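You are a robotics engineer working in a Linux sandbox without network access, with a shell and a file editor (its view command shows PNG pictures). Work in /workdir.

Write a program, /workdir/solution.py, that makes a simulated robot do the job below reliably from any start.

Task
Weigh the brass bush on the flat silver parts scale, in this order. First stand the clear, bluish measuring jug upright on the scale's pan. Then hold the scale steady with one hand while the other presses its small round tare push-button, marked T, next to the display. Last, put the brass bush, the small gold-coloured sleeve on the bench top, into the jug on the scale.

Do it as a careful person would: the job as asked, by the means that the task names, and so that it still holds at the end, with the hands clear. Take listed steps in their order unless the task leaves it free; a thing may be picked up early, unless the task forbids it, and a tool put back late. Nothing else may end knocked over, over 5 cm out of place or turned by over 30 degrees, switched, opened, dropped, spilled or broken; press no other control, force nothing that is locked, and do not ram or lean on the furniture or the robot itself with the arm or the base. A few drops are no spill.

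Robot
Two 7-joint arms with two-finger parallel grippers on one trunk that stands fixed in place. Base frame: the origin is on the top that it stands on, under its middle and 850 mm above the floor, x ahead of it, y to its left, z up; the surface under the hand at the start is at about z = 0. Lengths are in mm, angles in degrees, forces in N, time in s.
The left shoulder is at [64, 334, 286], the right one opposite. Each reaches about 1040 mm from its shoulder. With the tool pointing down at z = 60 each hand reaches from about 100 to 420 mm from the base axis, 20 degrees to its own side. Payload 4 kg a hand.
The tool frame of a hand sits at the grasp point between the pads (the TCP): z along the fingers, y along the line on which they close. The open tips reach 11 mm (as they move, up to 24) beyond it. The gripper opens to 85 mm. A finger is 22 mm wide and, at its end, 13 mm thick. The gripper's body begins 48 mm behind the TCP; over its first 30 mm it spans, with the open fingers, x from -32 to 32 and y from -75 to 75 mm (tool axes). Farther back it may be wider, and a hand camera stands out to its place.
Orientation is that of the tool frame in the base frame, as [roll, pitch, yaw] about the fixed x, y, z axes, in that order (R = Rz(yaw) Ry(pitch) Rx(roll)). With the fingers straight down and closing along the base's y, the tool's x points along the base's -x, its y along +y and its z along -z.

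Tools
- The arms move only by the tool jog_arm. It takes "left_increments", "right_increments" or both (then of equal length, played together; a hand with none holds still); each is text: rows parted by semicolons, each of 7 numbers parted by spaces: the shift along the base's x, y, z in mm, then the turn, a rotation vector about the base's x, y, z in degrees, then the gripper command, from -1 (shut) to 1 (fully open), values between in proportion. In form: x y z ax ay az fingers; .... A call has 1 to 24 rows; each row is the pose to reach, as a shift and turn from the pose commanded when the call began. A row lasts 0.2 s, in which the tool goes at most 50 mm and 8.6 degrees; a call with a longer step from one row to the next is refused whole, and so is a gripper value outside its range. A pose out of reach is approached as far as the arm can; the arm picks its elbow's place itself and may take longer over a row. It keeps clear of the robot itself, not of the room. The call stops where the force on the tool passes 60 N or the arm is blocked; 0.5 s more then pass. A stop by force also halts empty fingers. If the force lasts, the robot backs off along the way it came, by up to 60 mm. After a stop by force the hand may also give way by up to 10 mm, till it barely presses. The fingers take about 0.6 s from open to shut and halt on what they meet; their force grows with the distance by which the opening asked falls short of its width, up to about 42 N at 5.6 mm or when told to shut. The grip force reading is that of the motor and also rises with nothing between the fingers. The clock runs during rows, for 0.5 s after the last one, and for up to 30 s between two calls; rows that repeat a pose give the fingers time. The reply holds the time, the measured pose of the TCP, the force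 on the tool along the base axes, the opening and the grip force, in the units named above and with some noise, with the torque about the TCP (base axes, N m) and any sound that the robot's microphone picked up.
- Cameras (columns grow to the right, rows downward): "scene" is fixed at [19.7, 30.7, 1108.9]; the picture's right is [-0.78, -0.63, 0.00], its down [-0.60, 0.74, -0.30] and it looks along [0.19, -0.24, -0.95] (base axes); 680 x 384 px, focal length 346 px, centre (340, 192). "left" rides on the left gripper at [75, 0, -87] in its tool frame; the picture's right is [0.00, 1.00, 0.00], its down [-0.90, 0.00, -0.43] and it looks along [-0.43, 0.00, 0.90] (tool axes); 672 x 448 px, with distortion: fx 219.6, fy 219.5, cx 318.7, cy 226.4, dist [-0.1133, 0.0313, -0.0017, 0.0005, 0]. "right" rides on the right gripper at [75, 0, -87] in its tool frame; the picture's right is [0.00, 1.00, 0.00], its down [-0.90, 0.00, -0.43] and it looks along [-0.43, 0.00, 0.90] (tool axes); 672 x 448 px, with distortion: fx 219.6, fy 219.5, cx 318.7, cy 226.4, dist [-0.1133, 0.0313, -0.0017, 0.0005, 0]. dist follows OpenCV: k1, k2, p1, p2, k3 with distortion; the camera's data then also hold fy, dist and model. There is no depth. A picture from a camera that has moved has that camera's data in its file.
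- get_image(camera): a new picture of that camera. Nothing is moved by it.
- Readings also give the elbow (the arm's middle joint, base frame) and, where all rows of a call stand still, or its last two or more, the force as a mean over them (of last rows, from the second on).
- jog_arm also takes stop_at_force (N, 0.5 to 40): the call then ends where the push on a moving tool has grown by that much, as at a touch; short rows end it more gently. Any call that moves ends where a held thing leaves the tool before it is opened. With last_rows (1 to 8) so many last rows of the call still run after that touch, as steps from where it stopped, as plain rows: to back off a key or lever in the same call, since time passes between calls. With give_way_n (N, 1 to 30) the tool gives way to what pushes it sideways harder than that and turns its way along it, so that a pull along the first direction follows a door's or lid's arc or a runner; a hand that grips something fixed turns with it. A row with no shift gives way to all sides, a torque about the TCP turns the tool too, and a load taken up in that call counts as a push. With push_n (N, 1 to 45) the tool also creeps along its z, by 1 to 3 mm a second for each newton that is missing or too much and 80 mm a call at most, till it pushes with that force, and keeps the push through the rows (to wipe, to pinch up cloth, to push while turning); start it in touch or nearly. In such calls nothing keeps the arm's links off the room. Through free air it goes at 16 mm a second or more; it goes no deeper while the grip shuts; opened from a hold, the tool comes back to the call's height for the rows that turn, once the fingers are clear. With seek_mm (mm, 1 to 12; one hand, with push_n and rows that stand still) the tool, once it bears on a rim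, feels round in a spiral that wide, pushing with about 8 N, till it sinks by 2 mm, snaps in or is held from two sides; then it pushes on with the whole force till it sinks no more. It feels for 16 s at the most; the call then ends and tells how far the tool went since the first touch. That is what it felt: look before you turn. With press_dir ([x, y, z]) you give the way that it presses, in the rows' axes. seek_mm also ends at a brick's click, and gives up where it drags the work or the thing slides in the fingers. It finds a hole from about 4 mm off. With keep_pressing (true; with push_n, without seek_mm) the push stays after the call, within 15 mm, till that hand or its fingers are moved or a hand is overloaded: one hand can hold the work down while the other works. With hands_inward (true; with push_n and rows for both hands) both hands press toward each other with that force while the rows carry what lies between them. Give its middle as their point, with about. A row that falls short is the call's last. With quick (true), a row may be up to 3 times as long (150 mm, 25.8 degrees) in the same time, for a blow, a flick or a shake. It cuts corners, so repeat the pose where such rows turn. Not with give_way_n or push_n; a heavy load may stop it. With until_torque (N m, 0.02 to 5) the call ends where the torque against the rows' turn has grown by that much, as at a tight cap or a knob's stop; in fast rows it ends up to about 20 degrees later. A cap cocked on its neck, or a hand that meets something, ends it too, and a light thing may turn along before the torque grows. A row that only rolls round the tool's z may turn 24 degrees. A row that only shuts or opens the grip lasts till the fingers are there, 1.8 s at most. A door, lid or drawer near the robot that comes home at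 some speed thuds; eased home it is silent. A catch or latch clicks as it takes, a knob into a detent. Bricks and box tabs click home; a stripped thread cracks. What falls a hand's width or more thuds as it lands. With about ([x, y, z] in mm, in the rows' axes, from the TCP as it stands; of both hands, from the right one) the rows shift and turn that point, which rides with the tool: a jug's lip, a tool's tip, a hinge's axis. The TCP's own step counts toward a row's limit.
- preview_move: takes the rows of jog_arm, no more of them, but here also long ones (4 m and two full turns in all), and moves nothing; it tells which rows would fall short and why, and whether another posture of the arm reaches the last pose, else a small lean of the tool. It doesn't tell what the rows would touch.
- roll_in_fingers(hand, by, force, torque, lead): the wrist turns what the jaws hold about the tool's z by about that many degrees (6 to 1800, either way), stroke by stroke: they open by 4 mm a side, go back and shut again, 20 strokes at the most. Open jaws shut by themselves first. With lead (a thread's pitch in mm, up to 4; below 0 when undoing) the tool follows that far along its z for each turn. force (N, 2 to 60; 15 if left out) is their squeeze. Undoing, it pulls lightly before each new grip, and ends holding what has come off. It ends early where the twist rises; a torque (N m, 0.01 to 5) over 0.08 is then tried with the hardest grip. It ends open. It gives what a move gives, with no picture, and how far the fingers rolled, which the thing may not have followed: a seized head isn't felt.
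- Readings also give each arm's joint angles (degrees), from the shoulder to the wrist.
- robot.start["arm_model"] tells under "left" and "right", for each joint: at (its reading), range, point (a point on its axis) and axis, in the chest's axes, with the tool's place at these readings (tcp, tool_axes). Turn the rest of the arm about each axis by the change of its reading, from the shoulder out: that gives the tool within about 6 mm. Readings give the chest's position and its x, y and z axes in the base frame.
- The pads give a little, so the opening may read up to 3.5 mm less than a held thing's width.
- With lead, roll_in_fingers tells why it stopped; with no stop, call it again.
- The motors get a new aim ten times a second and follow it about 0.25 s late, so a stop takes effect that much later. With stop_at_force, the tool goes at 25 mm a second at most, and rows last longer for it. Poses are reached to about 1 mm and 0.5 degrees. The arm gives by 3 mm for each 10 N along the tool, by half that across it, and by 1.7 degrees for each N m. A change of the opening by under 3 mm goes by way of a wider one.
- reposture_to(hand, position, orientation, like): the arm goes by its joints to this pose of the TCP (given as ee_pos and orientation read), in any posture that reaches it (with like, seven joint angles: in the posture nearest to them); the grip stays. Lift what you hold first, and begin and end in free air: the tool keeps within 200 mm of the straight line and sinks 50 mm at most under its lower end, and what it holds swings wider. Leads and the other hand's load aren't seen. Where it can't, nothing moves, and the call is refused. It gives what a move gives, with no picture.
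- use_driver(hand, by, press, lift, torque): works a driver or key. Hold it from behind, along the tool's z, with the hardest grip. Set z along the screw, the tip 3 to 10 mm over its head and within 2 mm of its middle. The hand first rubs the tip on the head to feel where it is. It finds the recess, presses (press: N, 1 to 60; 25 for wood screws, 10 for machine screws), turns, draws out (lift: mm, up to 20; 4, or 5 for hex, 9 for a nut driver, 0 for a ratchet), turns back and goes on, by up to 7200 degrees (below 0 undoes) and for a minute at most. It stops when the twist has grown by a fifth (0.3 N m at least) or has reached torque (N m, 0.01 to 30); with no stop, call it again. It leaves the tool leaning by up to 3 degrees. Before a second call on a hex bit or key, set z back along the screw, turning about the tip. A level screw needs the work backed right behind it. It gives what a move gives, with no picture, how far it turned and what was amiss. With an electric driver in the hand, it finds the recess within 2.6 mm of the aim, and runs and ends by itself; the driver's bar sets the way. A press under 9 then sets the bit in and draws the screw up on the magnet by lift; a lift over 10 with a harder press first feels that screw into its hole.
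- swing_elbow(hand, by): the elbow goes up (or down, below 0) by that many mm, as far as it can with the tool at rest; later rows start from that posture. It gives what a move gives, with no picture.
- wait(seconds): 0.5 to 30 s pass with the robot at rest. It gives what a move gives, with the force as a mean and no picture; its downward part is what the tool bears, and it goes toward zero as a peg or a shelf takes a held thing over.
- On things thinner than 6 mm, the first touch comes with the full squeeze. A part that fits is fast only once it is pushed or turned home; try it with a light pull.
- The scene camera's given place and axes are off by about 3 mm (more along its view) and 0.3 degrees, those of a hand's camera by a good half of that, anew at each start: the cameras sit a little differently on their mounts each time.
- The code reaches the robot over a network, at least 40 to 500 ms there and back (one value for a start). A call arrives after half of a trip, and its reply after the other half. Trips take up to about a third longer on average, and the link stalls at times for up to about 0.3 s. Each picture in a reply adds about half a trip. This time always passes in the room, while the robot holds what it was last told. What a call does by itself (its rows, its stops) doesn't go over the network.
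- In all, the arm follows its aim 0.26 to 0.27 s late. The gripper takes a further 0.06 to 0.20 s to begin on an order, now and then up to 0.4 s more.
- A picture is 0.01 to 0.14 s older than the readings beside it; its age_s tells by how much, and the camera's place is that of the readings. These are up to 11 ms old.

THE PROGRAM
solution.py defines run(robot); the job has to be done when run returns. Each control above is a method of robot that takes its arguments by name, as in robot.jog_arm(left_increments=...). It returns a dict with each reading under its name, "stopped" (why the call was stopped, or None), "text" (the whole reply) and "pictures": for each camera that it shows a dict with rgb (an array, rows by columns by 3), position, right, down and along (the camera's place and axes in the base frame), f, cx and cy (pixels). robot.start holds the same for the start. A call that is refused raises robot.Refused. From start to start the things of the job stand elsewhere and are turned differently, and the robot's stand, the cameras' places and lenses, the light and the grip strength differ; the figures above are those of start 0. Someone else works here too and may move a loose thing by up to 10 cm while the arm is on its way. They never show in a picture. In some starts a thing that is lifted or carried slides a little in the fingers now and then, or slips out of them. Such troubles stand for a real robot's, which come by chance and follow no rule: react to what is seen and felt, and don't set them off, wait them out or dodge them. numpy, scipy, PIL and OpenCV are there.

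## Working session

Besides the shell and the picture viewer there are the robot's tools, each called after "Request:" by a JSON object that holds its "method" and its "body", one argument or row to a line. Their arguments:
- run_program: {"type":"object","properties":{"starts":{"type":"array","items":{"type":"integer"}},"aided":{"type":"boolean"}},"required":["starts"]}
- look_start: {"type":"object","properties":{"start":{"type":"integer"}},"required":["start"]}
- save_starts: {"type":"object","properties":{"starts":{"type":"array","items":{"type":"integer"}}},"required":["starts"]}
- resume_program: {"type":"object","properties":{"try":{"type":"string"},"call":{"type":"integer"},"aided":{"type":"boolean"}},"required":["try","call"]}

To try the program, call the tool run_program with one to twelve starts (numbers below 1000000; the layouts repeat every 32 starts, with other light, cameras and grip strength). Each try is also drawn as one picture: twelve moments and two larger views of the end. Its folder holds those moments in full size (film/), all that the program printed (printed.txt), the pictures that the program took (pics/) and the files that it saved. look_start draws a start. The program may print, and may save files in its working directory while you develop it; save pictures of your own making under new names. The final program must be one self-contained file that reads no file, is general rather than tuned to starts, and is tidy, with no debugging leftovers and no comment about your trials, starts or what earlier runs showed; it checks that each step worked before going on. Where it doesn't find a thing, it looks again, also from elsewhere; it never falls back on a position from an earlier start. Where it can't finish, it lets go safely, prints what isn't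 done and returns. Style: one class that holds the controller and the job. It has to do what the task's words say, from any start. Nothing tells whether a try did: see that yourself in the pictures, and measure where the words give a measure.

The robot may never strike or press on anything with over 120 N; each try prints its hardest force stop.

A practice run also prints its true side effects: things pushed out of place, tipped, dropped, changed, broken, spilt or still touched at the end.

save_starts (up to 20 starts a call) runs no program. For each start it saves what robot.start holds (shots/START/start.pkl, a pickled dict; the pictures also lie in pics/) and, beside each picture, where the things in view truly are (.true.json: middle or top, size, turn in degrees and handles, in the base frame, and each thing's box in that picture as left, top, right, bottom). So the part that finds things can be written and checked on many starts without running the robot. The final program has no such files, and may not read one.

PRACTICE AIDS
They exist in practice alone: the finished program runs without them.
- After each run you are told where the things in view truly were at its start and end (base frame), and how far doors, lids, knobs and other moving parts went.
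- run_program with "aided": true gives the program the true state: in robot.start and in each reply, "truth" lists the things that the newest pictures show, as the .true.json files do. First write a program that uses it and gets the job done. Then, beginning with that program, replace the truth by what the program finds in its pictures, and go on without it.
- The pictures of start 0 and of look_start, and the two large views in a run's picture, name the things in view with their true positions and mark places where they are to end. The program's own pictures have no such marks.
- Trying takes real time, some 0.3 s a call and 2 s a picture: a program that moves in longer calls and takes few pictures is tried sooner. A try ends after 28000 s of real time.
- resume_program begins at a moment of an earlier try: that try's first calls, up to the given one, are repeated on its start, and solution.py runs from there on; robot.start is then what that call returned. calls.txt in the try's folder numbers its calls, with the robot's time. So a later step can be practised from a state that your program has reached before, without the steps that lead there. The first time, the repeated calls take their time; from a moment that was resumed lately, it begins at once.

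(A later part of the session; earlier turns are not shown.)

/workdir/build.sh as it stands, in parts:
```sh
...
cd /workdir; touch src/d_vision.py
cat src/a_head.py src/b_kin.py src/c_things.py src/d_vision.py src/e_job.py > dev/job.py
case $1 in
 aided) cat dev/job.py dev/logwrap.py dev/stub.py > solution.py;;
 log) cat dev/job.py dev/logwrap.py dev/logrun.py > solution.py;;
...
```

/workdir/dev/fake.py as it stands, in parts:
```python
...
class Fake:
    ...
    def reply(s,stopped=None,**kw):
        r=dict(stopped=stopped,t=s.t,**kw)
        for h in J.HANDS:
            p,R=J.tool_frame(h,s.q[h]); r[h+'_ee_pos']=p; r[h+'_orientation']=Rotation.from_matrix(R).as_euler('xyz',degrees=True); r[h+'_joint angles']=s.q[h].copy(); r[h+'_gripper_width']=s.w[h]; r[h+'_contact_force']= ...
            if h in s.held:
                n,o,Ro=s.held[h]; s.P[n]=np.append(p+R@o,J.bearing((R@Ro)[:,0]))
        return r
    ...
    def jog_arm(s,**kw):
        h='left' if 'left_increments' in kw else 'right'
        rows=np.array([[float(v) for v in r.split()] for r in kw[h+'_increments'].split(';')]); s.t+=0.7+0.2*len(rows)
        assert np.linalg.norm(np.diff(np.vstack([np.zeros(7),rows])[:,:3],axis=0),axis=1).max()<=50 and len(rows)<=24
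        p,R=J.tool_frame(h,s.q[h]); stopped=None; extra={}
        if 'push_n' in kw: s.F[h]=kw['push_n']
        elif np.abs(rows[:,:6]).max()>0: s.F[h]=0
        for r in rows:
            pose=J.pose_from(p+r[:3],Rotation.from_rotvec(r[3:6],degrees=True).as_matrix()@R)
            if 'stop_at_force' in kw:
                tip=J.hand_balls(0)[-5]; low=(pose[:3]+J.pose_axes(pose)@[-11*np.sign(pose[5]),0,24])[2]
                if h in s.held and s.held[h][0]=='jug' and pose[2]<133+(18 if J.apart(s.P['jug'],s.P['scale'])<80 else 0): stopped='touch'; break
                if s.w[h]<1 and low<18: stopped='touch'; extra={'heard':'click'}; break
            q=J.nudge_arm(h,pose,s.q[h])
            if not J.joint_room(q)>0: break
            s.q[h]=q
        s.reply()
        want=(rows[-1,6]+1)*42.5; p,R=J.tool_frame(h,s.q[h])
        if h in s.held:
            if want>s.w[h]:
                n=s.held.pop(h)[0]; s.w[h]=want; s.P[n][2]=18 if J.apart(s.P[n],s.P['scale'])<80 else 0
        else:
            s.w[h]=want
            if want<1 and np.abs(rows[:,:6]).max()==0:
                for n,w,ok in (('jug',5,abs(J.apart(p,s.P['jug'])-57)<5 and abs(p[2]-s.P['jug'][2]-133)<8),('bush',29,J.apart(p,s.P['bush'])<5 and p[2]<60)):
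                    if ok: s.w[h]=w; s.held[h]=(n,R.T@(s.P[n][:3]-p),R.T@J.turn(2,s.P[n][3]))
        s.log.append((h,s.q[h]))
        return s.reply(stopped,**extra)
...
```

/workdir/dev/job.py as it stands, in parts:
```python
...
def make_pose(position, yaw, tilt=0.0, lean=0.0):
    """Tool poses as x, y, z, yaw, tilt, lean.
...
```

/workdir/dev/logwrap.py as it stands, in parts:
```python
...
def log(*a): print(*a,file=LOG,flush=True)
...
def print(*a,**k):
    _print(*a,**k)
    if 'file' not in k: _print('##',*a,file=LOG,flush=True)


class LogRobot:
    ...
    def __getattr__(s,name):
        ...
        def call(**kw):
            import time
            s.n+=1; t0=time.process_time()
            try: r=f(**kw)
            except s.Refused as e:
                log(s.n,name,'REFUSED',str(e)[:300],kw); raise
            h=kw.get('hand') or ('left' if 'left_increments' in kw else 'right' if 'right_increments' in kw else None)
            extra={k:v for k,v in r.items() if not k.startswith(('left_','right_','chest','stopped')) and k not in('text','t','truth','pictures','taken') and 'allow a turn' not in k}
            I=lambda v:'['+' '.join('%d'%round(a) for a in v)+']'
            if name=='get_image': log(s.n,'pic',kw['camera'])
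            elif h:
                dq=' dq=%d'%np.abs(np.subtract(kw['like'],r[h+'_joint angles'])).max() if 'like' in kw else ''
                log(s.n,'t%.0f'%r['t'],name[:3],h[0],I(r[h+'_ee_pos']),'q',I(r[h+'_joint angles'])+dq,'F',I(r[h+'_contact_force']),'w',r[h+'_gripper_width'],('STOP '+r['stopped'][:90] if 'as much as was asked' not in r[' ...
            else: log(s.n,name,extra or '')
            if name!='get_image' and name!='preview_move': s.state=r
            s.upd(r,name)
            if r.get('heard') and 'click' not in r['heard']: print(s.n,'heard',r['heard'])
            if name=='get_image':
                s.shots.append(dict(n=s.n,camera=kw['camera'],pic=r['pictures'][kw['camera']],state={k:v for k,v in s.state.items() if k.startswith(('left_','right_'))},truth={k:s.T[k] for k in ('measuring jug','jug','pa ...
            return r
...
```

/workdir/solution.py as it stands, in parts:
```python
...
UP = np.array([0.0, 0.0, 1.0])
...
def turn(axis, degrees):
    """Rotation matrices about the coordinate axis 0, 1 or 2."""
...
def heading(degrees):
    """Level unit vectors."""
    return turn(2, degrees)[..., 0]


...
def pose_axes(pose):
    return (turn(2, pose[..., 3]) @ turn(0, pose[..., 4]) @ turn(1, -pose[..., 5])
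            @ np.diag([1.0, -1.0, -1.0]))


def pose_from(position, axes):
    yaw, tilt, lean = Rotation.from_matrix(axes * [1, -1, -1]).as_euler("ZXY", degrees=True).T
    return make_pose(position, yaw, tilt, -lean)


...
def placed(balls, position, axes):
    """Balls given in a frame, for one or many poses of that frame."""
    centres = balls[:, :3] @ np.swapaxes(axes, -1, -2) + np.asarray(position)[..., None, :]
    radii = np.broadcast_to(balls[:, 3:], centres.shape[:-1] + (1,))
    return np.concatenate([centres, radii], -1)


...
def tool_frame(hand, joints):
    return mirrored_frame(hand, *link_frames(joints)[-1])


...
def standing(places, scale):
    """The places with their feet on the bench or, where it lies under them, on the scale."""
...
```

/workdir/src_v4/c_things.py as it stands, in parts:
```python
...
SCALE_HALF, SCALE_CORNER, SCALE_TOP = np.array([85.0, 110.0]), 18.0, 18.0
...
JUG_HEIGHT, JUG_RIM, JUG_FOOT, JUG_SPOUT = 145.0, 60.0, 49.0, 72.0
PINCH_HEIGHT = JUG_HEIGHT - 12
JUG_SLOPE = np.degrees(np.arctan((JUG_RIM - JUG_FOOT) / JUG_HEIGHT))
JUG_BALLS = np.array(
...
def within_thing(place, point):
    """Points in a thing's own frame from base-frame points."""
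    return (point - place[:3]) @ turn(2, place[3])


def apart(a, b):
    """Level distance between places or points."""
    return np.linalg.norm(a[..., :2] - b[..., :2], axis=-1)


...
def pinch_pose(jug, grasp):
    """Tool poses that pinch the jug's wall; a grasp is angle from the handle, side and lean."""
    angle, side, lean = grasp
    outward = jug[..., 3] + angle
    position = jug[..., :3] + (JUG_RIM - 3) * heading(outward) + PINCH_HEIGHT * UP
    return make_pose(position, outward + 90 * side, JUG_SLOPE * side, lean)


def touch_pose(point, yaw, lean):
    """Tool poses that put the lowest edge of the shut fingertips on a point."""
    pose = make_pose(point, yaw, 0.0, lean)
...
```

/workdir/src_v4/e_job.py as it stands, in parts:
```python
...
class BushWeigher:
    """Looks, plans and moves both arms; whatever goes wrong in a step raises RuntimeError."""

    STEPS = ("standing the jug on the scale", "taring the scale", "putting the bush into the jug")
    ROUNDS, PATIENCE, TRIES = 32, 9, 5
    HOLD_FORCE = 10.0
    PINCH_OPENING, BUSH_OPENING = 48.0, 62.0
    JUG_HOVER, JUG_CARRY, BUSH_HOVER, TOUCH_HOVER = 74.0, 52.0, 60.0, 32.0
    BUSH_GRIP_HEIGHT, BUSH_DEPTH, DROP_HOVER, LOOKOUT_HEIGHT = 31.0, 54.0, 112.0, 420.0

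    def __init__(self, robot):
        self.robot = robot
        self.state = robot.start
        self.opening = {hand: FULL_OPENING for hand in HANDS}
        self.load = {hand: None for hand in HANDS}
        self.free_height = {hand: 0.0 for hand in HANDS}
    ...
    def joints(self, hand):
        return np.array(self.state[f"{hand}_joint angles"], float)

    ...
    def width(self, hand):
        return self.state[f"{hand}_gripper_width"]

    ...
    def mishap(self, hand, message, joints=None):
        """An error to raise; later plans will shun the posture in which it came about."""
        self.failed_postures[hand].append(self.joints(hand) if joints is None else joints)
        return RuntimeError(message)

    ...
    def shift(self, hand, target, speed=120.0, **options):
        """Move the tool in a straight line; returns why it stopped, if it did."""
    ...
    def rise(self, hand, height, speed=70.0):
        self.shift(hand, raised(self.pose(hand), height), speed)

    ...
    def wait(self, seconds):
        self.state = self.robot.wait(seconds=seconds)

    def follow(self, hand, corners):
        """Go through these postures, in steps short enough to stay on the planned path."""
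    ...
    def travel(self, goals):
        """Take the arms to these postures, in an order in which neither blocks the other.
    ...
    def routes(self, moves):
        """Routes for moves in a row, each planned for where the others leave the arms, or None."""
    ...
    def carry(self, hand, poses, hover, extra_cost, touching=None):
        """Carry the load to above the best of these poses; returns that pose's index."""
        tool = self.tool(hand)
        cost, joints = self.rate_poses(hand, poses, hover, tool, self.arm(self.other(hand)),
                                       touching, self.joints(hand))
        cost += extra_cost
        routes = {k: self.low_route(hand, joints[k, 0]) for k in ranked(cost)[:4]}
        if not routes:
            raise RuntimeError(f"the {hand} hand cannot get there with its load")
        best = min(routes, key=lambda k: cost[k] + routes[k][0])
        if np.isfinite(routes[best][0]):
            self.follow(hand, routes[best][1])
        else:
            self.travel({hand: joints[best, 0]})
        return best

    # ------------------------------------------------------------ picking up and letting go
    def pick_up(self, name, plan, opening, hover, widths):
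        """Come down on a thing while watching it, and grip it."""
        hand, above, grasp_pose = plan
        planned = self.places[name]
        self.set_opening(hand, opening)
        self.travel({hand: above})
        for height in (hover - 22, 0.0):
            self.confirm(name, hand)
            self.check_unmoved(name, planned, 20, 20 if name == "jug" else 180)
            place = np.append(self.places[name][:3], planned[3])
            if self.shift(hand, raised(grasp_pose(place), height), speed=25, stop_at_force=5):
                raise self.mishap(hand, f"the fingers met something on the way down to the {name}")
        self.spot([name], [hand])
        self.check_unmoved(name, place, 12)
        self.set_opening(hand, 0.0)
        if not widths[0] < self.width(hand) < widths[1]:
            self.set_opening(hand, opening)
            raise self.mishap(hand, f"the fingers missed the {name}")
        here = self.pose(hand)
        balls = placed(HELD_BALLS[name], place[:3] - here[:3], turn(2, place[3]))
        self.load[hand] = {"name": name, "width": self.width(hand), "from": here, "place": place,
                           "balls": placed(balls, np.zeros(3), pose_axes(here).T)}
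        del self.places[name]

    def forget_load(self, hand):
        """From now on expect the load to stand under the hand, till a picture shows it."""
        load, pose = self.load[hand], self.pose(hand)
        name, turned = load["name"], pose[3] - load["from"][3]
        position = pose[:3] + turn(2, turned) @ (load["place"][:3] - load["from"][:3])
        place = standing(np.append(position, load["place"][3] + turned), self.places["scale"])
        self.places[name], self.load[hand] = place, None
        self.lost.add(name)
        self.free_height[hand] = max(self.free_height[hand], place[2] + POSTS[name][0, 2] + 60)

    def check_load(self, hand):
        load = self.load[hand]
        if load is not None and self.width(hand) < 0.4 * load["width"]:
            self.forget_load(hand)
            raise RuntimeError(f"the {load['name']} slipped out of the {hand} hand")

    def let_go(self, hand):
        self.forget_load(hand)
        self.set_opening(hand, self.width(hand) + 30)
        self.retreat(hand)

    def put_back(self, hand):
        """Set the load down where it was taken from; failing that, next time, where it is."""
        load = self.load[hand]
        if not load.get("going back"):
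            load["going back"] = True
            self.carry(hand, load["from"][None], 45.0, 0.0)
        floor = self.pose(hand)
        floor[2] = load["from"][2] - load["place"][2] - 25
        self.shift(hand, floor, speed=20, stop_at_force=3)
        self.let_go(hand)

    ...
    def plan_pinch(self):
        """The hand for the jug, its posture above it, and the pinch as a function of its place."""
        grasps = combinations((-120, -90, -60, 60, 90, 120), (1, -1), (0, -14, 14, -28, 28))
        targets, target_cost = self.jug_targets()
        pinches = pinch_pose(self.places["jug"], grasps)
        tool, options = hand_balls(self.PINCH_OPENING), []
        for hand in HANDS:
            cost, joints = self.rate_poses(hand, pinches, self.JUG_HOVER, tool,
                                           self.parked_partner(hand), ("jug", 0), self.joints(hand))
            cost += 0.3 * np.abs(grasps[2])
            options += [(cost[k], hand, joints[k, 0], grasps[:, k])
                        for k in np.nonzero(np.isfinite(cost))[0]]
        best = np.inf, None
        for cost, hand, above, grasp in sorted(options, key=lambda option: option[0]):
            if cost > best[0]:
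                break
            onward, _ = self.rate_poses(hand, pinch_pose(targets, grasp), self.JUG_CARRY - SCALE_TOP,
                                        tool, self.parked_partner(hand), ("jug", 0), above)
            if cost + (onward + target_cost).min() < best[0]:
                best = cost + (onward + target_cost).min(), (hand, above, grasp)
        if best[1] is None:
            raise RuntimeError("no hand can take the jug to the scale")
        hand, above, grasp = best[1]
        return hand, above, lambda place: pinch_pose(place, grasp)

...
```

```bash
cd /workdir && python3 - <<'EOF'
import re
def sub(f,a,b):
    s=open(f).read(); assert s.count(a)==1,(f,a,s.count(a)); open(f,'w').write(s.replace(a,b))
c='src/c_things.py'; e='src/e_job.py'
sub(c,"PINCH_HEIGHT = JUG_HEIGHT - 12\n","JUG_WEIGHT, PINCH_DEPTH = 1.6, 33.0\n")
sub(c,'''    """Tool poses that pinch the jug's wall; a grasp is angle from the handle, side and lean."""
    angle, side, lean = grasp
    outward = jug[..., 3] + angle
    position = jug[..., :3] + (JUG_RIM - 3) * heading(outward) + PINCH_HEIGHT * UP
''','''    """Tool poses that pinch the jug's wall; a grasp is angle from the handle, side and lean.

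    The pinch is as deep as the palm allows, so that the pads keep a sliding jug upright.
    """
    angle, side, lean = grasp
    outward = jug[..., 3] + angle
    depth = np.expand_dims(PINCH_DEPTH - (lean / 7) ** 2, -1)
    position = jug[..., :3] + (JUG_RIM - 2 - depth / 13) * heading(outward) + (JUG_HEIGHT - depth) * UP
''')
sub(e,"JUG_HOVER, JUG_CARRY, BUSH_HOVER, TOUCH_HOVER = 74.0, 52.0, 60.0, 32.0","JUG_HOVER, JUG_CARRY, BUSH_HOVER, TOUCH_HOVER = 95.0, 38.0, 60.0, 32.0")
sub(e,'''        if np.isfinite(routes[best][0]):
            self.follow(hand, routes[best][1])
        else:
            self.travel({hand: joints[best, 0]})
        return best
''','''        if not np.isfinite(routes[best][0]):
            self.travel({hand: joints[best, 0]})
        elif self.load[hand]["name"] == "jug":
            self.feel_way(hand, routes[best][1])
        else:
            self.follow(hand, routes[best][1])
        return best

    def feel_way(self, hand, corners):
        """Take the jug through these postures so slowly that a touch stops it."""
        self.check_jug_hangs(hand)
        for corner in corners:
            met = self.shift(hand, pose_from(*tool_frame(hand, corner)), speed=25, stop_at_force=3)
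            self.check_jug_hangs(hand)
            if met:
                raise self.mishap(hand, "the jug met something on its way")
            if np.abs(corner - self.joints(hand)).max() > 6:
                self.follow(hand, [corner])
''')
sub(e,'''        self.load[hand] = {"name": name, "width": self.width(hand), "from": here, "place": place,
                           "balls": placed(balls, np.zeros(3), pose_axes(here).T)}
        del self.places[name]

    def forget_load(self, hand):
        """From now on expect the load to stand under the hand, till a picture shows it."""
        load, pose = self.load[hand], self.pose(hand)
        name, turned = load["name"], pose[3] - load["from"][3]
        position = pose[:3] + turn(2, turned) @ (load["place"][:3] - load["from"][:3])
        place = standing(np.append(position, load["place"][3] + turned), self.places["scale"])
        self.places[name], self.load[hand] = place, None
''','''        self.load[hand] = {"name": name, "width": self.width(hand), "from": here, "place": place,
                           "balls": placed(balls, np.zeros(3), pose_axes(here).T), "go back": True}
        del self.places[name]

    def place_under(self, hand):
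        """Where the load would stand if it were lowered."""
        load, pose = self.load[hand], self.pose(hand)
        turned = pose[3] - load["from"][3]
        position = pose[:3] + turn(2, turned) @ (load["place"][:3] - load["from"][:3])
        return standing(np.append(position, load["place"][3] + turned), self.places["scale"])

    def forget_load(self, hand):
        """From now on expect the load to stand under the hand, till a picture shows it."""
        name, place = self.load[hand]["name"], self.place_under(hand)
        self.places[name], self.load[hand] = place, None
''')
sub(e,'''    def let_go(self, hand):
''','''    def check_jug_hangs(self, hand):
        """A jug that has slid down onto something is to be let go there, unless that is the scale."""
        self.wait(0.5)
        self.check_load(hand)
        if self.state[f"{hand}_contact_force"][2] > -JUG_WEIGHT / 2:
            foot = within_thing(self.places["scale"], self.place_under(hand)[:3])
            self.load[hand]["go back"] &= (np.abs(foot[:2]) < SCALE_HALF + JUG_FOOT).all()
            raise RuntimeError("the jug has slid down in the fingers")

    def let_go(self, hand):
''')
sub(e,'''        if not load.get("going back"):
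            load["going back"] = True
            self.carry(hand, load["from"][None], 45.0, 0.0)
''','''        if load["go back"]:
            load["go back"] = False
            self.rise(hand, 20.0)
            self.carry(hand, load["from"][None], 58.0, 0.0)
''')
f='dev/fake.py'
sub(f,"r[h+'_contact_force']=[0,0,s.F[h]]","r[h+'_contact_force']=[0,0,s.F[h]-1.6*(h in s.held)]")
sub(f,"pose[2]<133+(18","pose[2]<s.z0+(18")
sub(f,"abs(J.apart(p,s.P['jug'])-57)<5 and abs(p[2]-s.P['jug'][2]-133)<8","abs(J.apart(p,s.P['jug'])-57)<5 and abs(p[2]-s.P['jug'][2]-122)<20")
sub(f,"if ok: s.w[h]=w;","if ok: s.z0=p[2]-s.P[n][2]-0.5; s.w[h]=w;")
EOF
./build.sh final && awk 'length>102 {print FILENAME": "FNR": "length}' solution.py; cd dev && export OMP_NUM_THREADS=1 OPENBLAS_NUM_THREADS=1 && time python3 fake3.py v 3
```

```text
solution.py: 312: 103
gaps [29, 30, 31, 37, 38, 41, 43, 43, 43, 45, 45, 47, 47, 48, 54, 56, 56, 57, 57, 57]
leans [(0, 112), (14, 11), (28, 5)]
carry [21.0, 21.0, 21.0, 21.0, 21.0, 21.0, 21.0, 22.0, 22.0, 23.0, 23.0, 24.0, 24.0, 25.0, 25.0, 25.0, 26.0, 26.0, 26.0, 29.0, 30.0, 31.0, 33.0, 35.0, 44.0]
real	3m51.034s
user	7m26.650s
sys	0m3.748s
```

```bash
cd /workdir && python3 - <<'EOF'
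def sub(f,a,b):
    s=open(f).read(); assert s.count(a)==1,(f,a,s.count(a)); open(f,'w').write(s.replace(a,b))
c='src/c_things.py'; e='src/e_job.py'
sub(c,'''    position = jug[..., :3] + (JUG_RIM - 2 - depth / 13) * heading(outward) + (JUG_HEIGHT - depth) * UP
    return make_pose(position, outward + 90 * side, JUG_SLOPE * side, lean)
''','''    wall = (JUG_RIM - 2 - depth / 13) * heading(outward) + (JUG_HEIGHT - depth) * UP
    return make_pose(jug[..., :3] + wall, outward + 90 * side, JUG_SLOPE * side, lean)
''')
sub(e,"cost += 0.3 * np.abs(grasps[2])","cost += 0.6 * np.abs(grasps[2])")
sub('dev/logwrap.py',"else: log(s.n,name,extra or '')","else: log(s.n,name,r['left_contact_force'],r['right_contact_force'],r['left_wrist_torque'],r['right_wrist_torque'],extra or '')")
EOF
./build.sh log
```

```text
(no output)
```

Request:
{"method": "resume_program", "body": {
  "try": "036_start2049",
  "call": 4,
  "aided": true
}}

```text
start 2049: the program ran to its end; ended at 295 s after 127 calls; force stops 0; side effects: none; picture: runs/040_start2049/film.png
truly, at the start (base frame, mm): measuring jug middle [254.0, -61.0, 73.0], turned 111.0 degrees; parts scale pan top [220.0, -611.0, 18.0], turned 103.0 degrees; parts scale middle [237.0, -607.0, 9.0], turned 103.0 degrees; parts scale tare button middle [309.0, -534.0, 19.0], slid to -0.0 (shut 0.0, open 2.0); brass bush middle [51.0, -711.0, 16.0], turned 96.0 degrees; jug top [259.0, -75.0, 4.0], turned 111.0 degrees
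truly, at the end (base frame, mm): measuring jug middle [208.0, -609.0, 91.0], turned 167.0 degrees; parts scale pan top [220.0, -611.0, 18.0], turned 103.0 degrees; parts scale middle [237.0, -607.0, 9.0], turned 103.0 degrees; parts scale tare button middle [309.0, -534.0, 19.0], slid to -0.0 (shut 0.0, open 2.0); brass bush middle [226.0, -607.0, 38.0], turned -133.0 degrees; jug top [222.0, -612.0, 22.0], turned 167.0 degrees
truly, parts that move: parts scale tare button slides from 0 (shut) to 2 (open) mm: -0 at the start, -0 to 1.7 on the way, -0 at the end; right bench drawer slides from 0 (shut) to 380 (open) mm: 0 at the start, 0 to 0 on the way, 0 at the end; left bench drawer slides from 0 (shut) to 380 (open) mm: 0 at the start, 0 to 0 on the way, 0 at the end
Setback: the jug has slid down in the fingers.
20 MOVED measuring jug [247.0, -122.0, 73.0] [233.0, -121.0, 73.0] 0.0
Setback: the jug has slid down in the fingers.
Done.
```

```bash
cd /workdir && sed -n 1,95p runs/040_start2049/log.txt | cut -c1-190
```

```text
1 pic scene
2 pic left
3 pic right
   spot ['scale', 'jug', 'bush'] ['scene', 'left', 'right'] True {'scale': [236, -608, 0, 103], 'jug': [258, -78, 0, 111], 'bush': [54, -706, 0, 0]} lost []
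4 t16 jog r [352 -495 418] q [-13 2 18 84 -1 94 -149] F [0 0 -1] w 48.5  
5 t19 rep l [501 248 387] q [12 19 4 69 -3 92 138] dq=1 F [0 1 0] w 85.3  
6 t22 rep l [345 462 397] q [-14 0 11 90 0 90 138] dq=10 F [-1 0 0] w 85.3  
7 t25 rep r [312 -86 316] q [38 9 -4 96 -3 79 -140] dq=3 F [0 0 0] w 48.5  
8 t27 rep r [313 -86 206] q [41 15 0 110 -4 58 -138] dq=0 F [-1 0 0] w 48.5  
9 pic right
   spot ['jug'] ['right'] True {'jug': [260, -77, 0, 111]} lost []
10 t31 jog r [314 -85 185] q [40 17 0 112 -4 54 -138] F [0 0 1] w 48.5  
11 pic right
   spot ['jug'] ['right'] True {'jug': [261, -76, 0, 111]} lost []
12 t36 jog r [316 -85 112] q [40 25 0 117 -5 41 -136] F [0 0 0] w 48.5  
13 pic right
   spot ['jug'] ['right'] True {'jug': [260, -76, 0, 111]} lost []
14 t39 jog r [316 -85 112] q [40 25 0 117 -5 41 -136] F [0 0 0] w 4.0  
15 t40 jog r [316 -86 151] q [41 20 0 114 -4 48 -136] F [0 0 -2] w 4.0  
      truth measuring jug [256.0, -64.0, 112.0] 113.0 0
16 wait [0.5, 1.2, 0.5] [-0.5, 0.0, -1.9] [-0.02, 0.0, -0.02] [-0.02, -0.08, -0.03] 
      truth measuring jug [256.0, -64.0, 112.0] 113.0 1
17 t46 jog r [311 -142 151] q [35 16 1 121 -4 46 -127] F [0 0 0] w 2.8 touch 
      truth measuring jug [247.0, -122.0, 73.0] 117.0 0
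18 wait [-0.8, 0.0, -0.5] [-0.2, -1.0, 0.1] [-0.02, 0.0, -0.01] [-0.06, -0.05, 0.0] 
## Setback: the jug has slid down in the fingers.
19 t49 jog r [311 -142 151] q [35 16 1 121 -4 46 -127] F [0 0 1] w 2.8 touch 
20 t51 jog r [312 -142 151] q [35 16 1 121 -4 46 -127] F [-1 1 -1] w 32.8  
      truth measuring jug [233.0, -121.0, 73.0] 117.0 0
## 20 MOVED measuring jug [247.0, -122.0, 73.0] [233.0, -121.0, 73.0] 0.0
21 t52 jog r [311 -141 207] q [35 10 1 116 -3 57 -128] F [0 0 -1] w 32.8  
22 pic scene
23 pic left
24 pic right
   spot ['scale', 'jug', 'bush'] ['scene', 'left', 'right'] True {'scale': [236, -608, 0, 103], 'jug': [241, -136, 0, 117], 'bush': [54, -706, 0, 0]} lost []
25 t61 jog r [310 -141 206] q [35 10 1 116 -4 57 -128] F [-1 -1 0] w 48.0  
26 t62 rep l [345 462 396] q [-14 0 11 90 0 90 138] dq=10 F [0 0 0] w 85.3  
27 pic right
   spot ['jug'] ['right'] True {'jug': [242, -135, 0, 117]} lost []
28 t65 jog r [298 -138 185] q [36 12 0 119 -3 53 -127] F [0 0 0] w 48.0  
29 pic right
   spot ['jug'] ['right'] True {'jug': [241, -135, 0, 117]} lost []
30 t71 jog r [297 -139 112] q [36 20 0 126 -4 38 -126] F [0 0 0] w 48.0  
31 pic right
   spot ['jug'] ['right'] True {'jug': [241, -135, 0, 117]} lost []
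32 t74 jog r [298 -139 113] q [36 20 0 126 -5 38 -125] F [1 0 0] w 4.0  
      truth measuring jug [235.0, -124.0, 73.0] 119.0 0
33 t76 jog r [297 -139 151] q [36 15 0 123 -4 46 -126] F [1 1 -2] w 4.0  
      truth measuring jug [234.0, -124.0, 111.0] 119.0 0
34 wait [0.2, 0.5, -0.8] [0.4, 0.9, -1.4] [0.01, -0.02, 0.0] [-0.03, -0.1, 0.03] 
35 t85 jog r [327 -287 149] q [14 12 6 127 -1 45 -85] F [0 0 -3] w 4.0  
      truth measuring jug [263.0, -289.0, 110.0] 134.0 1
36 wait [-0.9, 1.2, -0.6] [-0.6, -0.2, -1.3] [-0.01, 0.0, -0.01] [0.02, -0.11, 0.0] 
37 t93 jog r [316 -435 151] q [-9 12 12 128 1 44 -42] F [0 0 -2] w 3.2  
      truth measuring jug [254.0, -454.0, 109.0] 151.0 1
38 wait [0.5, 0.2, -0.4] [0.3, 0.5, -0.6] [0.04, -0.04, 0.03] [0.02, -0.09, 0.0] 
## Setback: the jug has slid down in the fingers.
39 t97 jog r [315 -434 115] q [-10 17 12 131 0 36 -41] F [1 0 0] w 3.2 touch 
      truth measuring jug [253.0, -453.0, 73.0] 151.0 1
40 t99 jog r [315 -434 115] q [-9 17 12 131 0 36 -41] F [0 0 0] w 32.9  
      truth measuring jug [253.0, -453.0, 73.0] 151.0 0
41 t101 jog r [315 -434 206] q [-8 5 12 122 2 56 -44] F [1 0 0] w 32.9  
42 pic scene
43 pic left
44 pic right
   spot ['scale', 'jug', 'bush'] ['scene', 'left', 'right'] True {'scale': [239, -606, 0, 103], 'jug': [267, -460, 0, 147], 'bush': [54, -706, 0, 0]} lost []
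45 t110 jog r [315 -435 206] q [-8 5 12 122 2 56 -44] F [1 1 1] w 47.8  
46 t111 rep l [345 462 396] q [-14 0 11 90 0 90 138] dq=10 F [0 -1 0] w 85.3  
47 t113 rep r [317 -435 207] q [-14 6 6 121 3 56 -45] dq=5 F [0 -1 0] w 47.8  
48 pic right
   spot ['jug'] ['right'] True {'jug': [267, -460, 0, 147]} lost []
49 t116 jog r [316 -435 185] q [-18 8 1 124 4 52 -46] F [0 0 0] w 47.8  
50 pic right
   spot ['jug'] ['right'] True {'jug': [267, -460, 0, 147]} lost []
51 t122 jog r [316 -435 111] q [-17 17 2 131 5 35 -48] F [-2 1 0] w 47.8  
52 pic right
   spot ['jug'] ['right'] True {'jug': [267, -460, 0, 147]} lost []
53 t124 jog r [316 -435 112] q [-17 17 2 131 5 35 -48] F [-1 1 0] w 3.4  
54 t126 jog r [316 -433 149] q [-17 12 2 128 4 43 -47] F [-1 1 -2] w 3.4  
      truth measuring jug [254.0, -452.0, 107.0] 151.0 1
55 wait [0.3, -0.1, -0.3] [-0.1, -0.1, -1.3] [0.01, 0.06, -0.02] [0.01, -0.07, 0.01] 
56 t132 jog r [290 -504 150] q [-29 12 5 127 4 42 -25] F [-1 0 0] w 3.4  
      truth measuring jug [230.0, -530.0, 107.0] 158.0 1
57 wait [-0.2, -0.1, -0.1] [0.1, 0.7, -1.3] [-0.01, 0.02, 0.02] [0.04, -0.08, 0.03] 
58 t137 jog r [262 -574 149] q [-41 15 7 124 4 42 -2] F [1 0 -2] w 3.4  
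      truth measuring jug [207.0, -609.0, 101.0] 167.0 1
59 wait [0.2, 0.3, -1.1] [0.7, 1.0, -1.5] [0.02, -0.01, 0.02] [0.06, -0.05, 0.0] 
60 t140 rep r [262 -573 150] q [-44 15 3 124 5 42 -4] dq=3 F [0 -1 -2] w 3.4  
61 pic right
   spot ['scale'] ['right'] True {'scale': [238, -606, 0, 103]} lost []
62 t143 jog r [262 -572 150] q [-43 15 3 124 5 42 -5] F [0 0 -1] w 3.4  
63 t145 jog r [262 -572 140] q [-43 16 4 125 5 40 -5] F [0 0 -2] w 3.4 touch 
      truth measuring jug [207.0, -607.0, 91.0] 166.0 1
64 pic right
   spot ['scale'] ['right'] True {'scale': [238, -606, 0, 103]} lost []
```

```bash
cd /workdir && cat > solution.py <<'EOF'
import numpy as np
def run(robot):
    for T in (0.5,1,2,4):
        R=[robot.wait(seconds=T) for _ in range(12)]
        for h in ('left','right'):
            F=np.array([r[h+'_contact_force']+r[h+'_wrist_torque'] for r in R])
            print(T,h,F.mean(0).round(3),F.std(0).round(3))
    print(R[-1]['text'][-400:])
EOF
```

```text
(no output)
```

Request:
{"method": "resume_program", "body": {
  "try": "036_start2049",
  "call": 4,
  "aided": true
}}

```text
start 2049: the program ran to its end; ended at 143 s after 48 calls; force stops 0; side effects: none; picture: runs/041_start2049/film.png
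truly, at the start (base frame, mm): measuring jug middle [254.0, -61.0, 73.0], turned 111.0 degrees; parts scale pan top [220.0, -611.0, 18.0], turned 103.0 degrees; parts scale middle [237.0, -607.0, 9.0], turned 103.0 degrees; parts scale tare button middle [309.0, -534.0, 19.0], slid to -0.0 (shut 0.0, open 2.0); brass bush middle [51.0, -711.0, 16.0], turned 96.0 degrees; jug top [259.0, -75.0, 4.0], turned 111.0 degrees
truly, at the end (base frame, mm): measuring jug middle [254.0, -61.0, 73.0], turned 111.0 degrees; parts scale pan top [220.0, -611.0, 18.0], turned 103.0 degrees; parts scale middle [237.0, -607.0, 9.0], turned 103.0 degrees; parts scale tare button middle [309.0, -534.0, 19.0], slid to -0.0 (shut 0.0, open 2.0); brass bush middle [51.0, -711.0, 16.0], turned 96.0 degrees; jug top [259.0, -75.0, 4.0], turned 111.0 degrees
truly, parts that move: parts scale tare button slides from 0 (shut) to 2 (open) mm: -0 at the start, -0 to -0 on the way, -0 at the end
0.5 left [-0.042 -0.1    0.125 -0.003 -0.001 -0.013] [0.333 0.46  0.505 0.022 0.021 0.024]
0.5 right [-0.25   0.117 -0.133 -0.007 -0.006  0.012] [0.659 0.551 0.641 0.019 0.019 0.017]
1 left [-0.008 -0.125 -0.35   0.001  0.002 -0.008] [0.502 0.467 0.512 0.018 0.017 0.021]
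1 right [ 0.008  0.025 -0.058 -0.007 -0.001 -0.007] [0.548 0.458 0.405 0.022 0.018 0.02 ]
2 left [ 0.075 -0.117  0.117  0.007 -0.008 -0.005] [0.449 0.552 0.598 0.016 0.021 0.02 ]
2 right [ 0.     0.275  0.117  0.004 -0.006  0.002] [0.261 0.43  0.412 0.026 0.025 0.027]
4 left [-0.067 -0.092 -0.017 -0.007  0.001  0.004] [0.44  0.461 0.365 0.016 0.019 0.017]
4 right [ 0.017  0.142 -0.075 -0.002  0.008  0.004] [0.483 0.492 0.469 0.022 0.019 0.018]
ht_orientation: [180.0, 0.0, -179.9]
right_contact_force: [0.4, 0.4, -0.2]
right_mean force: [-0.05, -0.09, 0.11]
right_wrist_torque: [0.0, -0.01, 0.03]
right_gripper_width: 48.5
right_grip_force: 0.0
right_joint angles: [-12.6, 2.5, 18.2, 83.7, -0.8, 93.9, -149.2]
right_elbow: [81.9, -336.8, 707.8]
chest position: [-0.1, -0.0, 286.0]
chest axes: [[1.0, 0.0, 0.0], [0.0, 1.0, 0.0], [0.0, 0.0, 1.0]]
```

```bash
cd /workdir && python3 - <<'EOF'
def sub(f,a,b):
    s=open(f).read(); assert s.count(a)==1,(f,a,s.count(a)); open(f,'w').write(s.replace(a,b))
e='src/e_job.py'
sub(e,'''self.state[f"{hand}_contact_force"][2] > -JUG_WEIGHT / 2''','''self.state[f"{hand}_mean force"][2] > -JUG_WEIGHT / 2''')
sub('dev/logwrap.py',"r['left_contact_force'],r['right_contact_force'],r['left_wrist_torque'],r['right_wrist_torque']","r['left_mean force'],r['right_mean force']")
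sub('dev/fake.py',"r[h+'_contact_force']=[0,0,s.F[h]-1.6*(h in s.held)]","r[h+'_mean force']=r[h+'_contact_force']=[0,0,s.F[h]-1.6*(h in s.held)]")
EOF
cat > dev/jugonly.py <<'EOF'

class JugOnly(Logged):
    def tare(s): s.tared=True; s.search=lambda n: None; s.bush_is_in_jug=lambda: True
Logged=JugOnly
EOF
./build.sh log && cat dev/jugonly.py >> solution.py
```

```text
(no output)
```

Request:
{"method": "run_program", "body": {
  "starts": [2048,2049,2050,2051,2052,2053,2054,2055],
  "aided": true
}}

```text
start 2048: the program ran to its end; ended at 86 s after 39 calls; force stops 0; side effects: none; picture: runs/042_start2048/film.png
truly, at the start (base frame, mm): measuring jug middle [323.0, -461.0, 73.0], turned -11.0 degrees; parts scale pan top [213.0, -67.0, 18.0], turned -101.0 degrees; parts scale middle [195.0, -63.0, 9.0], turned -101.0 degrees; parts scale tare button middle [100.0, -100.0, 19.0], slid to -0.0 (shut 0.0, open 2.0); brass bush middle [131.0, 180.0, 16.0], turned 55.0 degrees; jug top [309.0, -458.0, 4.0], turned -11.0 degrees; spray degreaser trigger middle [657.0, -36.0, 225.0], turned to -0.0 degrees (shut 0.0, open 20.0); rubber stamp middle [530.0, -50.0, 39.0], turned -90.0 degrees; spray degreaser middle [670.0, -70.0, 135.0], turned -70.0 degrees; steel parts dish middle [460.0, -270.0, 21.0], turned -90.0 degrees; ten millimetre gauge block middle [540.0, 61.0, 5.0], turned -83.0 degrees; wing nut middle [634.0, -218.0, 24.0], turned -157.0 degrees; nut middle [615.0, -242.0, 18.0], turned -121.0 degrees; twenty millimetre gauge block middle [540.0, 109.0, 5.0], turned -87.0 degrees; nut middle [666.0, -218.0, 18.0], turned -84.0 degrees; bolt middle [648.0, -248.0, 23.0], turned 90.0 degrees
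truly, at the end (base frame, mm): measuring jug middle [223.0, -77.0, 91.0], turned -39.0 degrees; parts scale pan top [213.0, -67.0, 18.0], turned -101.0 degrees; parts scale middle [195.0, -63.0, 9.0], turned -101.0 degrees; parts scale tare button middle [100.0, -100.0, 19.0], slid to -0.0 (shut 0.0, open 2.0); brass bush middle [131.0, 180.0, 16.0], turned 55.0 degrees; jug top [212.0, -68.0, 22.0], turned -39.0 degrees; orange blank middle [330.0, 410.0, 69.0], turned 30.0 degrees; orange blank middle [330.0, 670.0, 69.0], turned 70.0 degrees; green plug gauge middle [520.0, 390.0, 64.0], turned -90.0 degrees; lid middle [670.0, -620.0, 210.0], turned -90.0 degrees; washer middle [510.0, -468.0, 1.0], turned -90.0 degrees; orange blank middle [522.0, 682.0, 73.0], turned -10.0 degrees; washer middle [510.0, -400.0, 1.0], turned -90.0 degrees; washer middle [521.0, -434.0, 1.0], turned -90.0 degrees; red plug gauge middle [540.0, 290.0, 64.0], turned -90.0 degrees; steel parts dish middle [460.0, -270.0, 21.0], turned -90.0 degrees
truly, parts that move: parts scale tare button slides from 0 (shut) to 2 (open) mm: -0 at the start, -0 to -0 on the way, -0 at the end; spray degreaser trigger turns from 0 (shut) to 20 (open) degrees: -0 at the start, -0 to -0 on the way, -0 at the end
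Done.

start 2049: the program ran to its end; ended at 104 s after 43 calls; force stops 0; side effects: none; picture: runs/042_start2049/film.png
truly, at the start (base frame, mm): measuring jug middle [254.0, -61.0, 73.0], turned 111.0 degrees; parts scale pan top [220.0, -611.0, 18.0], turned 103.0 degrees; parts scale middle [237.0, -607.0, 9.0], turned 103.0 degrees; parts scale tare button middle [309.0, -534.0, 19.0], slid to -0.0 (shut 0.0, open 2.0); brass bush middle [51.0, -711.0, 16.0], turned 96.0 degrees; jug top [259.0, -75.0, 4.0], turned 111.0 degrees
truly, at the end (base frame, mm): measuring jug middle [211.0, -602.0, 91.0], turned 135.0 degrees; parts scale pan top [220.0, -611.0, 18.0], turned 103.0 degrees; parts scale middle [237.0, -607.0, 9.0], turned 103.0 degrees; parts scale tare button middle [309.0, -534.0, 19.0], slid to -0.0 (shut 0.0, open 2.0); brass bush middle [51.0, -711.0, 16.0], turned 96.0 degrees; jug top [221.0, -612.0, 22.0], turned 135.0 degrees
truly, parts that move: parts scale tare button slides from 0 (shut) to 2 (open) mm: -0 at the start, -0 to -0 on the way, -0 at the end; right bench drawer slides from 0 (shut) to 380 (open) mm: 0 at the start, 0 to 0 on the way, 0 at the end; left bench drawer slides from 0 (shut) to 380 (open) mm: 0 at the start, 0 to 0 on the way, 0 at the end
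Done.

start 2050: the program ran to its end; ended at 83 s after 41 calls; force stops 0; side effects: none; picture: runs/042_start2050/film.png
truly, at the start (base frame, mm): measuring jug middle [203.0, -180.0, 73.0], turned 150.0 degrees; parts scale pan top [263.0, -551.0, 18.0], turned 133.0 degrees; parts scale middle [276.0, -539.0, 9.0], turned 133.0 degrees; parts scale tare button middle [301.0, -440.0, 19.0], slid to -0.0 (shut 0.0, open 2.0); brass bush middle [45.0, -637.0, 16.0], turned -132.0 degrees; jug top [216.0, -187.0, 4.0], turned 150.0 degrees
truly, at the end (base frame, mm): measuring jug middle [250.0, -550.0, 91.0], turned 166.0 degrees; parts scale pan top [263.0, -551.0, 18.0], turned 133.0 degrees; parts scale middle [276.0, -539.0, 9.0], turned 133.0 degrees; parts scale tare button middle [301.0, -440.0, 19.0], slid to -0.0 (shut 0.0, open 2.0); brass bush middle [45.0, -637.0, 16.0], turned -132.0 degrees; jug top [264.0, -554.0, 22.0], turned 166.0 degrees
truly, parts that move: parts scale tare button slides from 0 (shut) to 2 (open) mm: -0 at the start, -0 to -0 on the way, -0 at the end
Done.

start 2051: the program ran to its end; ended at 76 s after 39 calls; force stops 0; side effects: none; picture: runs/042_start2051/film.png
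truly, at the start (base frame, mm): measuring jug middle [132.0, 94.0, 73.0], turned -92.0 degrees; parts scale pan top [171.0, -119.0, 18.0], turned 93.0 degrees; parts scale middle [189.0, -118.0, 9.0], turned 93.0 degrees; parts scale tare button middle [272.0, -59.0, 19.0], slid to -0.0 (shut 0.0, open 2.0); brass bush middle [243.0, -268.0, 16.0], turned -43.0 degrees; jug top [133.0, 109.0, 4.0], turned -92.0 degrees
truly, at the end (base frame, mm): measuring jug middle [155.0, -122.0, 91.0], turned -178.0 degrees; parts scale pan top [171.0, -119.0, 18.0], turned 93.0 degrees; parts scale middle [189.0, -118.0, 9.0], turned 93.0 degrees; parts scale tare button middle [272.0, -59.0, 19.0], slid to -0.0 (shut 0.0, open 2.0); brass bush middle [243.0, -268.0, 16.0], turned -43.0 degrees; jug top [170.0, -121.0, 22.0], turned -178.0 degrees
truly, parts that move: parts scale tare button slides from 0 (shut) to 2 (open) mm: -0 at the start, -0 to -0 on the way, -0 at the end; right bench drawer slides from 0 (shut) to 380 (open) mm: 0 at the start, 0 to 0 on the way, 0 at the end
Done.

start 2052: the program ran to its end; ended at 80 s after 39 calls; force stops 0; side effects: none; picture: runs/042_start2052/film.png
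truly, at the start (base frame, mm): measuring jug middle [271.0, 232.0, 73.0], turned 27.0 degrees; parts scale pan top [188.0, -105.0, 18.0], turned 124.0 degrees; parts scale middle [203.0, -95.0, 9.0], turned 124.0 degrees; parts scale tare button middle [243.0, -1.0, 19.0], slid to -0.0 (shut 0.0, open 2.0); brass bush middle [177.0, -293.0, 16.0], turned 134.0 degrees; jug top [258.0, 225.0, 4.0], turned 27.0 degrees
truly, at the end (base frame, mm): measuring jug middle [185.0, -120.0, 91.0], turned -89.0 degrees; parts scale pan top [188.0, -105.0, 18.0], turned 125.0 degrees; parts scale middle [203.0, -95.0, 9.0], turned 125.0 degrees; parts scale tare button middle [243.0, -1.0, 19.0], slid to -0.0 (shut 0.0, open 2.0); brass bush middle [177.0, -293.0, 16.0], turned 134.0 degrees; jug top [185.0, -106.0, 22.0], turned -89.0 degrees
truly, parts that move: parts scale tare button slides from 0 (shut) to 2 (open) mm: -0 at the start, -0 to -0 on the way, -0 at the end
Done.

start 2053: the program ran to its end; ended at 114 s after 49 calls; force stops 0; side effects: none; picture: runs/042_start2053/film.png
truly, at the start (base frame, mm): measuring jug middle [177.0, -61.0, 73.0], turned 26.0 degrees; parts scale pan top [267.0, 135.0, 18.0], turned -90.0 degrees; parts scale middle [249.0, 135.0, 9.0], turned -90.0 degrees; parts scale tare button middle [163.0, 80.0, 19.0], slid to -0.0 (shut 0.0, open 2.0); brass bush middle [404.0, 177.0, 16.0], turned -88.0 degrees; jug top [164.0, -67.0, 4.0], turned 26.0 degrees; spray degreaser trigger middle [657.0, 114.0, 225.0], turned to -0.0 degrees (shut 0.0, open 20.0); inspection card middle [430.0, 300.0, 1.0], turned -90.0 degrees; twenty millimetre gauge block middle [540.0, 259.0, 5.0], turned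 -87.0 degrees; thirty millimetre gauge block middle [540.0, 307.0, 5.0], turned -91.0 degrees; ten millimetre gauge block middle [540.0, 211.0, 5.0], turned -83.0 degrees; red plug gauge middle [540.0, 440.0, 64.0], turned -90.0 degrees; rubber stamp middle [530.0, 100.0, 39.0], turned -90.0 degrees; fifty millimetre gauge block middle [540.0, 355.0, 5.0], turned -95.0 degrees; orange blank middle [330.0, 560.0, 69.0], turned 30.0 degrees
truly, at the end (base frame, mm): measuring jug middle [282.0, 142.0, 91.0], turned 26.0 degrees; parts scale pan top [267.0, 135.0, 18.0], turned -90.0 degrees; parts scale middle [249.0, 135.0, 9.0], turned -90.0 degrees; parts scale tare button middle [163.0, 80.0, 19.0], slid to -0.0 (shut 0.0, open 2.0); brass bush middle [404.0, 177.0, 16.0], turned -88.0 degrees; jug top [269.0, 136.0, 22.0], turned 26.0 degrees; orange blank middle [330.0, 560.0, 69.0], turned 30.0 degrees; lid middle [670.0, -470.0, 210.0], turned -90.0 degrees; microfibre cloth middle [342.0, -542.0, 3.0]; green plug gauge middle [520.0, 540.0, 64.0], turned -90.0 degrees; red plug gauge middle [540.0, 440.0, 64.0], turned -90.0 degrees; sponge middle [535.0, -480.0, 16.0]; inspection card middle [430.0, 300.0, 1.0], turned -90.0 degrees; aluminium slug middle [550.0, -600.0, 30.0], turned -90.0 degrees; water bottle middle [670.0, -470.0, 107.0], turned -90.0 degrees
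truly, parts that move: parts scale tare button slides from 0 (shut) to 2 (open) mm: -0 at the start, -0 to -0 on the way, -0 at the end; spray degreaser trigger turns from 0 (shut) to 20 (open) degrees: -0 at the start, -0 to -0 on the way, -0 at the end; right bench drawer slides from 0 (shut) to 380 (open) mm: 0 at the start, 0 to 0 on the way, 0 at the end
7 MOVED measuring jug [177.0, -61.0, 73.0] [124.0, -89.0, 73.0] -2.0
8 MOVED measuring jug [124.0, -89.0, 73.0] [89.0, -107.0, 73.0] 0.0
Setback: the jug is not where it was seen before.
Done.

start 2054: the program ran to its end; ended at 76 s after 39 calls; force stops 0; side effects: none; picture: runs/042_start2054/film.png
truly, at the start (base frame, mm): measuring jug middle [179.0, 86.0, 73.0], turned -132.0 degrees; parts scale pan top [262.0, 347.0, 18.0], turned -83.0 degrees; parts scale middle [244.0, 345.0, 9.0], turned -83.0 degrees; parts scale tare button middle [165.0, 280.0, 19.0], slid to -0.0 (shut 0.0, open 2.0); brass bush middle [75.0, 593.0, 16.0], turned -1.0 degrees; jug top [189.0, 97.0, 4.0], turned -132.0 degrees; steel parts dish middle [460.0, 130.0, 21.0], turned -90.0 degrees; washer middle [510.0, 0.0, 1.0], turned -90.0 degrees; washer middle [521.0, -34.0, 1.0], turned -90.0 degrees; washer middle [510.0, -68.0, 1.0], turned -90.0 degrees; lid middle [670.0, -220.0, 210.0], turned -90.0 degrees; spray degreaser trigger middle [658.0, 364.0, 225.0], turned to -0.0 degrees (shut 0.0, open 20.0); washer middle [622.0, 127.0, 15.0], turned 128.0 degrees; sponge middle [535.0, -230.0, 16.0]; nut middle [615.0, 158.0, 18.0], turned -121.0 degrees; nut middle [650.0, 113.0, 18.0], turned 139.0 degrees
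truly, at the end (base frame, mm): measuring jug middle [265.0, 362.0, 91.0], turned 70.0 degrees; parts scale pan top [262.0, 347.0, 18.0], turned -83.0 degrees; parts scale middle [244.0, 345.0, 9.0], turned -83.0 degrees; parts scale tare button middle [165.0, 280.0, 19.0], slid to -0.0 (shut 0.0, open 2.0); brass bush middle [75.0, 593.0, 16.0], turned -1.0 degrees; jug top [260.0, 348.0, 22.0], turned 70.0 degrees; spray degreaser trigger middle [658.0, 364.0, 225.0], turned to -0.0 degrees (shut 0.0, open 20.0); inspection card middle [430.0, 550.0, 1.0], turned -90.0 degrees; rubber stamp middle [530.0, 350.0, 39.0], turned -90.0 degrees; microfibre cloth middle [342.0, -292.0, 3.0]; aluminium slug middle [550.0, -350.0, 30.0], turned -90.0 degrees; ten millimetre gauge block middle [540.0, 461.0, 5.0], turned -83.0 degrees; twenty millimetre gauge block middle [540.0, 509.0, 5.0], turned -87.0 degrees; aluminium slug middle [586.0, -405.0, 30.0], turned -90.0 degrees; lid middle [670.0, -220.0, 210.0], turned -90.0 degrees; thirty millimetre gauge block middle [540.0, 557.0, 5.0], turned -91.0 degrees
truly, parts that move: parts scale tare button slides from 0 (shut) to 2 (open) mm: -0 at the start, -0 to -0 on the way, -0 at the end; spray degreaser trigger turns from 0 (shut) to 20 (open) degrees: -0 at the start, -0 to -0 on the way, -0 at the end
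Done.

start 2055: the program ran to its end; ended at 86 s after 37 calls; force stops 0; side effects: none; picture: runs/042_start2055/film.png
truly, at the start (base frame, mm): measuring jug middle [257.0, -280.0, 73.0], turned -37.0 degrees; parts scale pan top [216.0, -69.0, 18.0], turned -95.0 degrees; parts scale middle [198.0, -68.0, 9.0], turned -95.0 degrees; parts scale tare button middle [108.0, -116.0, 19.0], slid to -0.0 (shut 0.0, open 2.0); brass bush middle [84.0, 159.0, 16.0], turned -102.0 degrees; jug top [245.0, -271.0, 4.0], turned -37.0 degrees; spray degreaser trigger middle [657.0, 14.0, 225.0], turned to -0.0 degrees (shut 0.0, open 20.0); lid middle [670.0, -570.0, 210.0], turned -90.0 degrees; spray degreaser middle [670.0, -20.0, 135.0], turned -70.0 degrees; microfibre cloth middle [342.0, -642.0, 3.0]; rubber stamp middle [530.0, 0.0, 39.0], turned -90.0 degrees; sponge middle [535.0, -580.0, 16.0]; washer middle [510.0, -418.0, 1.0], turned -90.0 degrees; water bottle middle [670.0, -570.0, 107.0], turned -90.0 degrees; washer middle [521.0, -384.0, 1.0], turned -90.0 degrees; steel parts dish middle [460.0, -220.0, 21.0], turned -90.0 degrees
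truly, at the end (base frame, mm): measuring jug middle [232.0, -72.0, 91.0], turned -6.0 degrees; parts scale pan top [216.0, -69.0, 18.0], turned -95.0 degrees; parts scale middle [198.0, -68.0, 9.0], turned -95.0 degrees; parts scale tare button middle [108.0, -116.0, 19.0], slid to -0.0 (shut 0.0, open 2.0); brass bush middle [84.0, 159.0, 16.0], turned -102.0 degrees; jug top [218.0, -70.0, 22.0], turned -6.0 degrees; orange blank middle [330.0, 460.0, 69.0], turned 30.0 degrees; lid middle [670.0, -570.0, 210.0], turned -90.0 degrees; green plug gauge middle [520.0, 440.0, 64.0], turned -90.0 degrees; orange blank middle [330.0, 720.0, 69.0], turned 70.0 degrees; red plug gauge middle [540.0, 340.0, 64.0], turned -90.0 degrees; washer middle [510.0, -418.0, 1.0], turned -90.0 degrees; microfibre cloth middle [342.0, -642.0, 3.0]; washer middle [521.0, -384.0, 1.0], turned -90.0 degrees; sponge middle [535.0, -580.0, 16.0]; washer middle [510.0, -350.0, 1.0], turned -90.0 degrees
truly, parts that move: parts scale tare button slides from 0 (shut) to 2 (open) mm: -0 at the start, -0 to -0 on the way, -0 at the end; spray degreaser trigger turns from 0 (shut) to 20 (open) degrees: -0 at the start, -0 to -0 on the way, -0 at the end
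Done.
```

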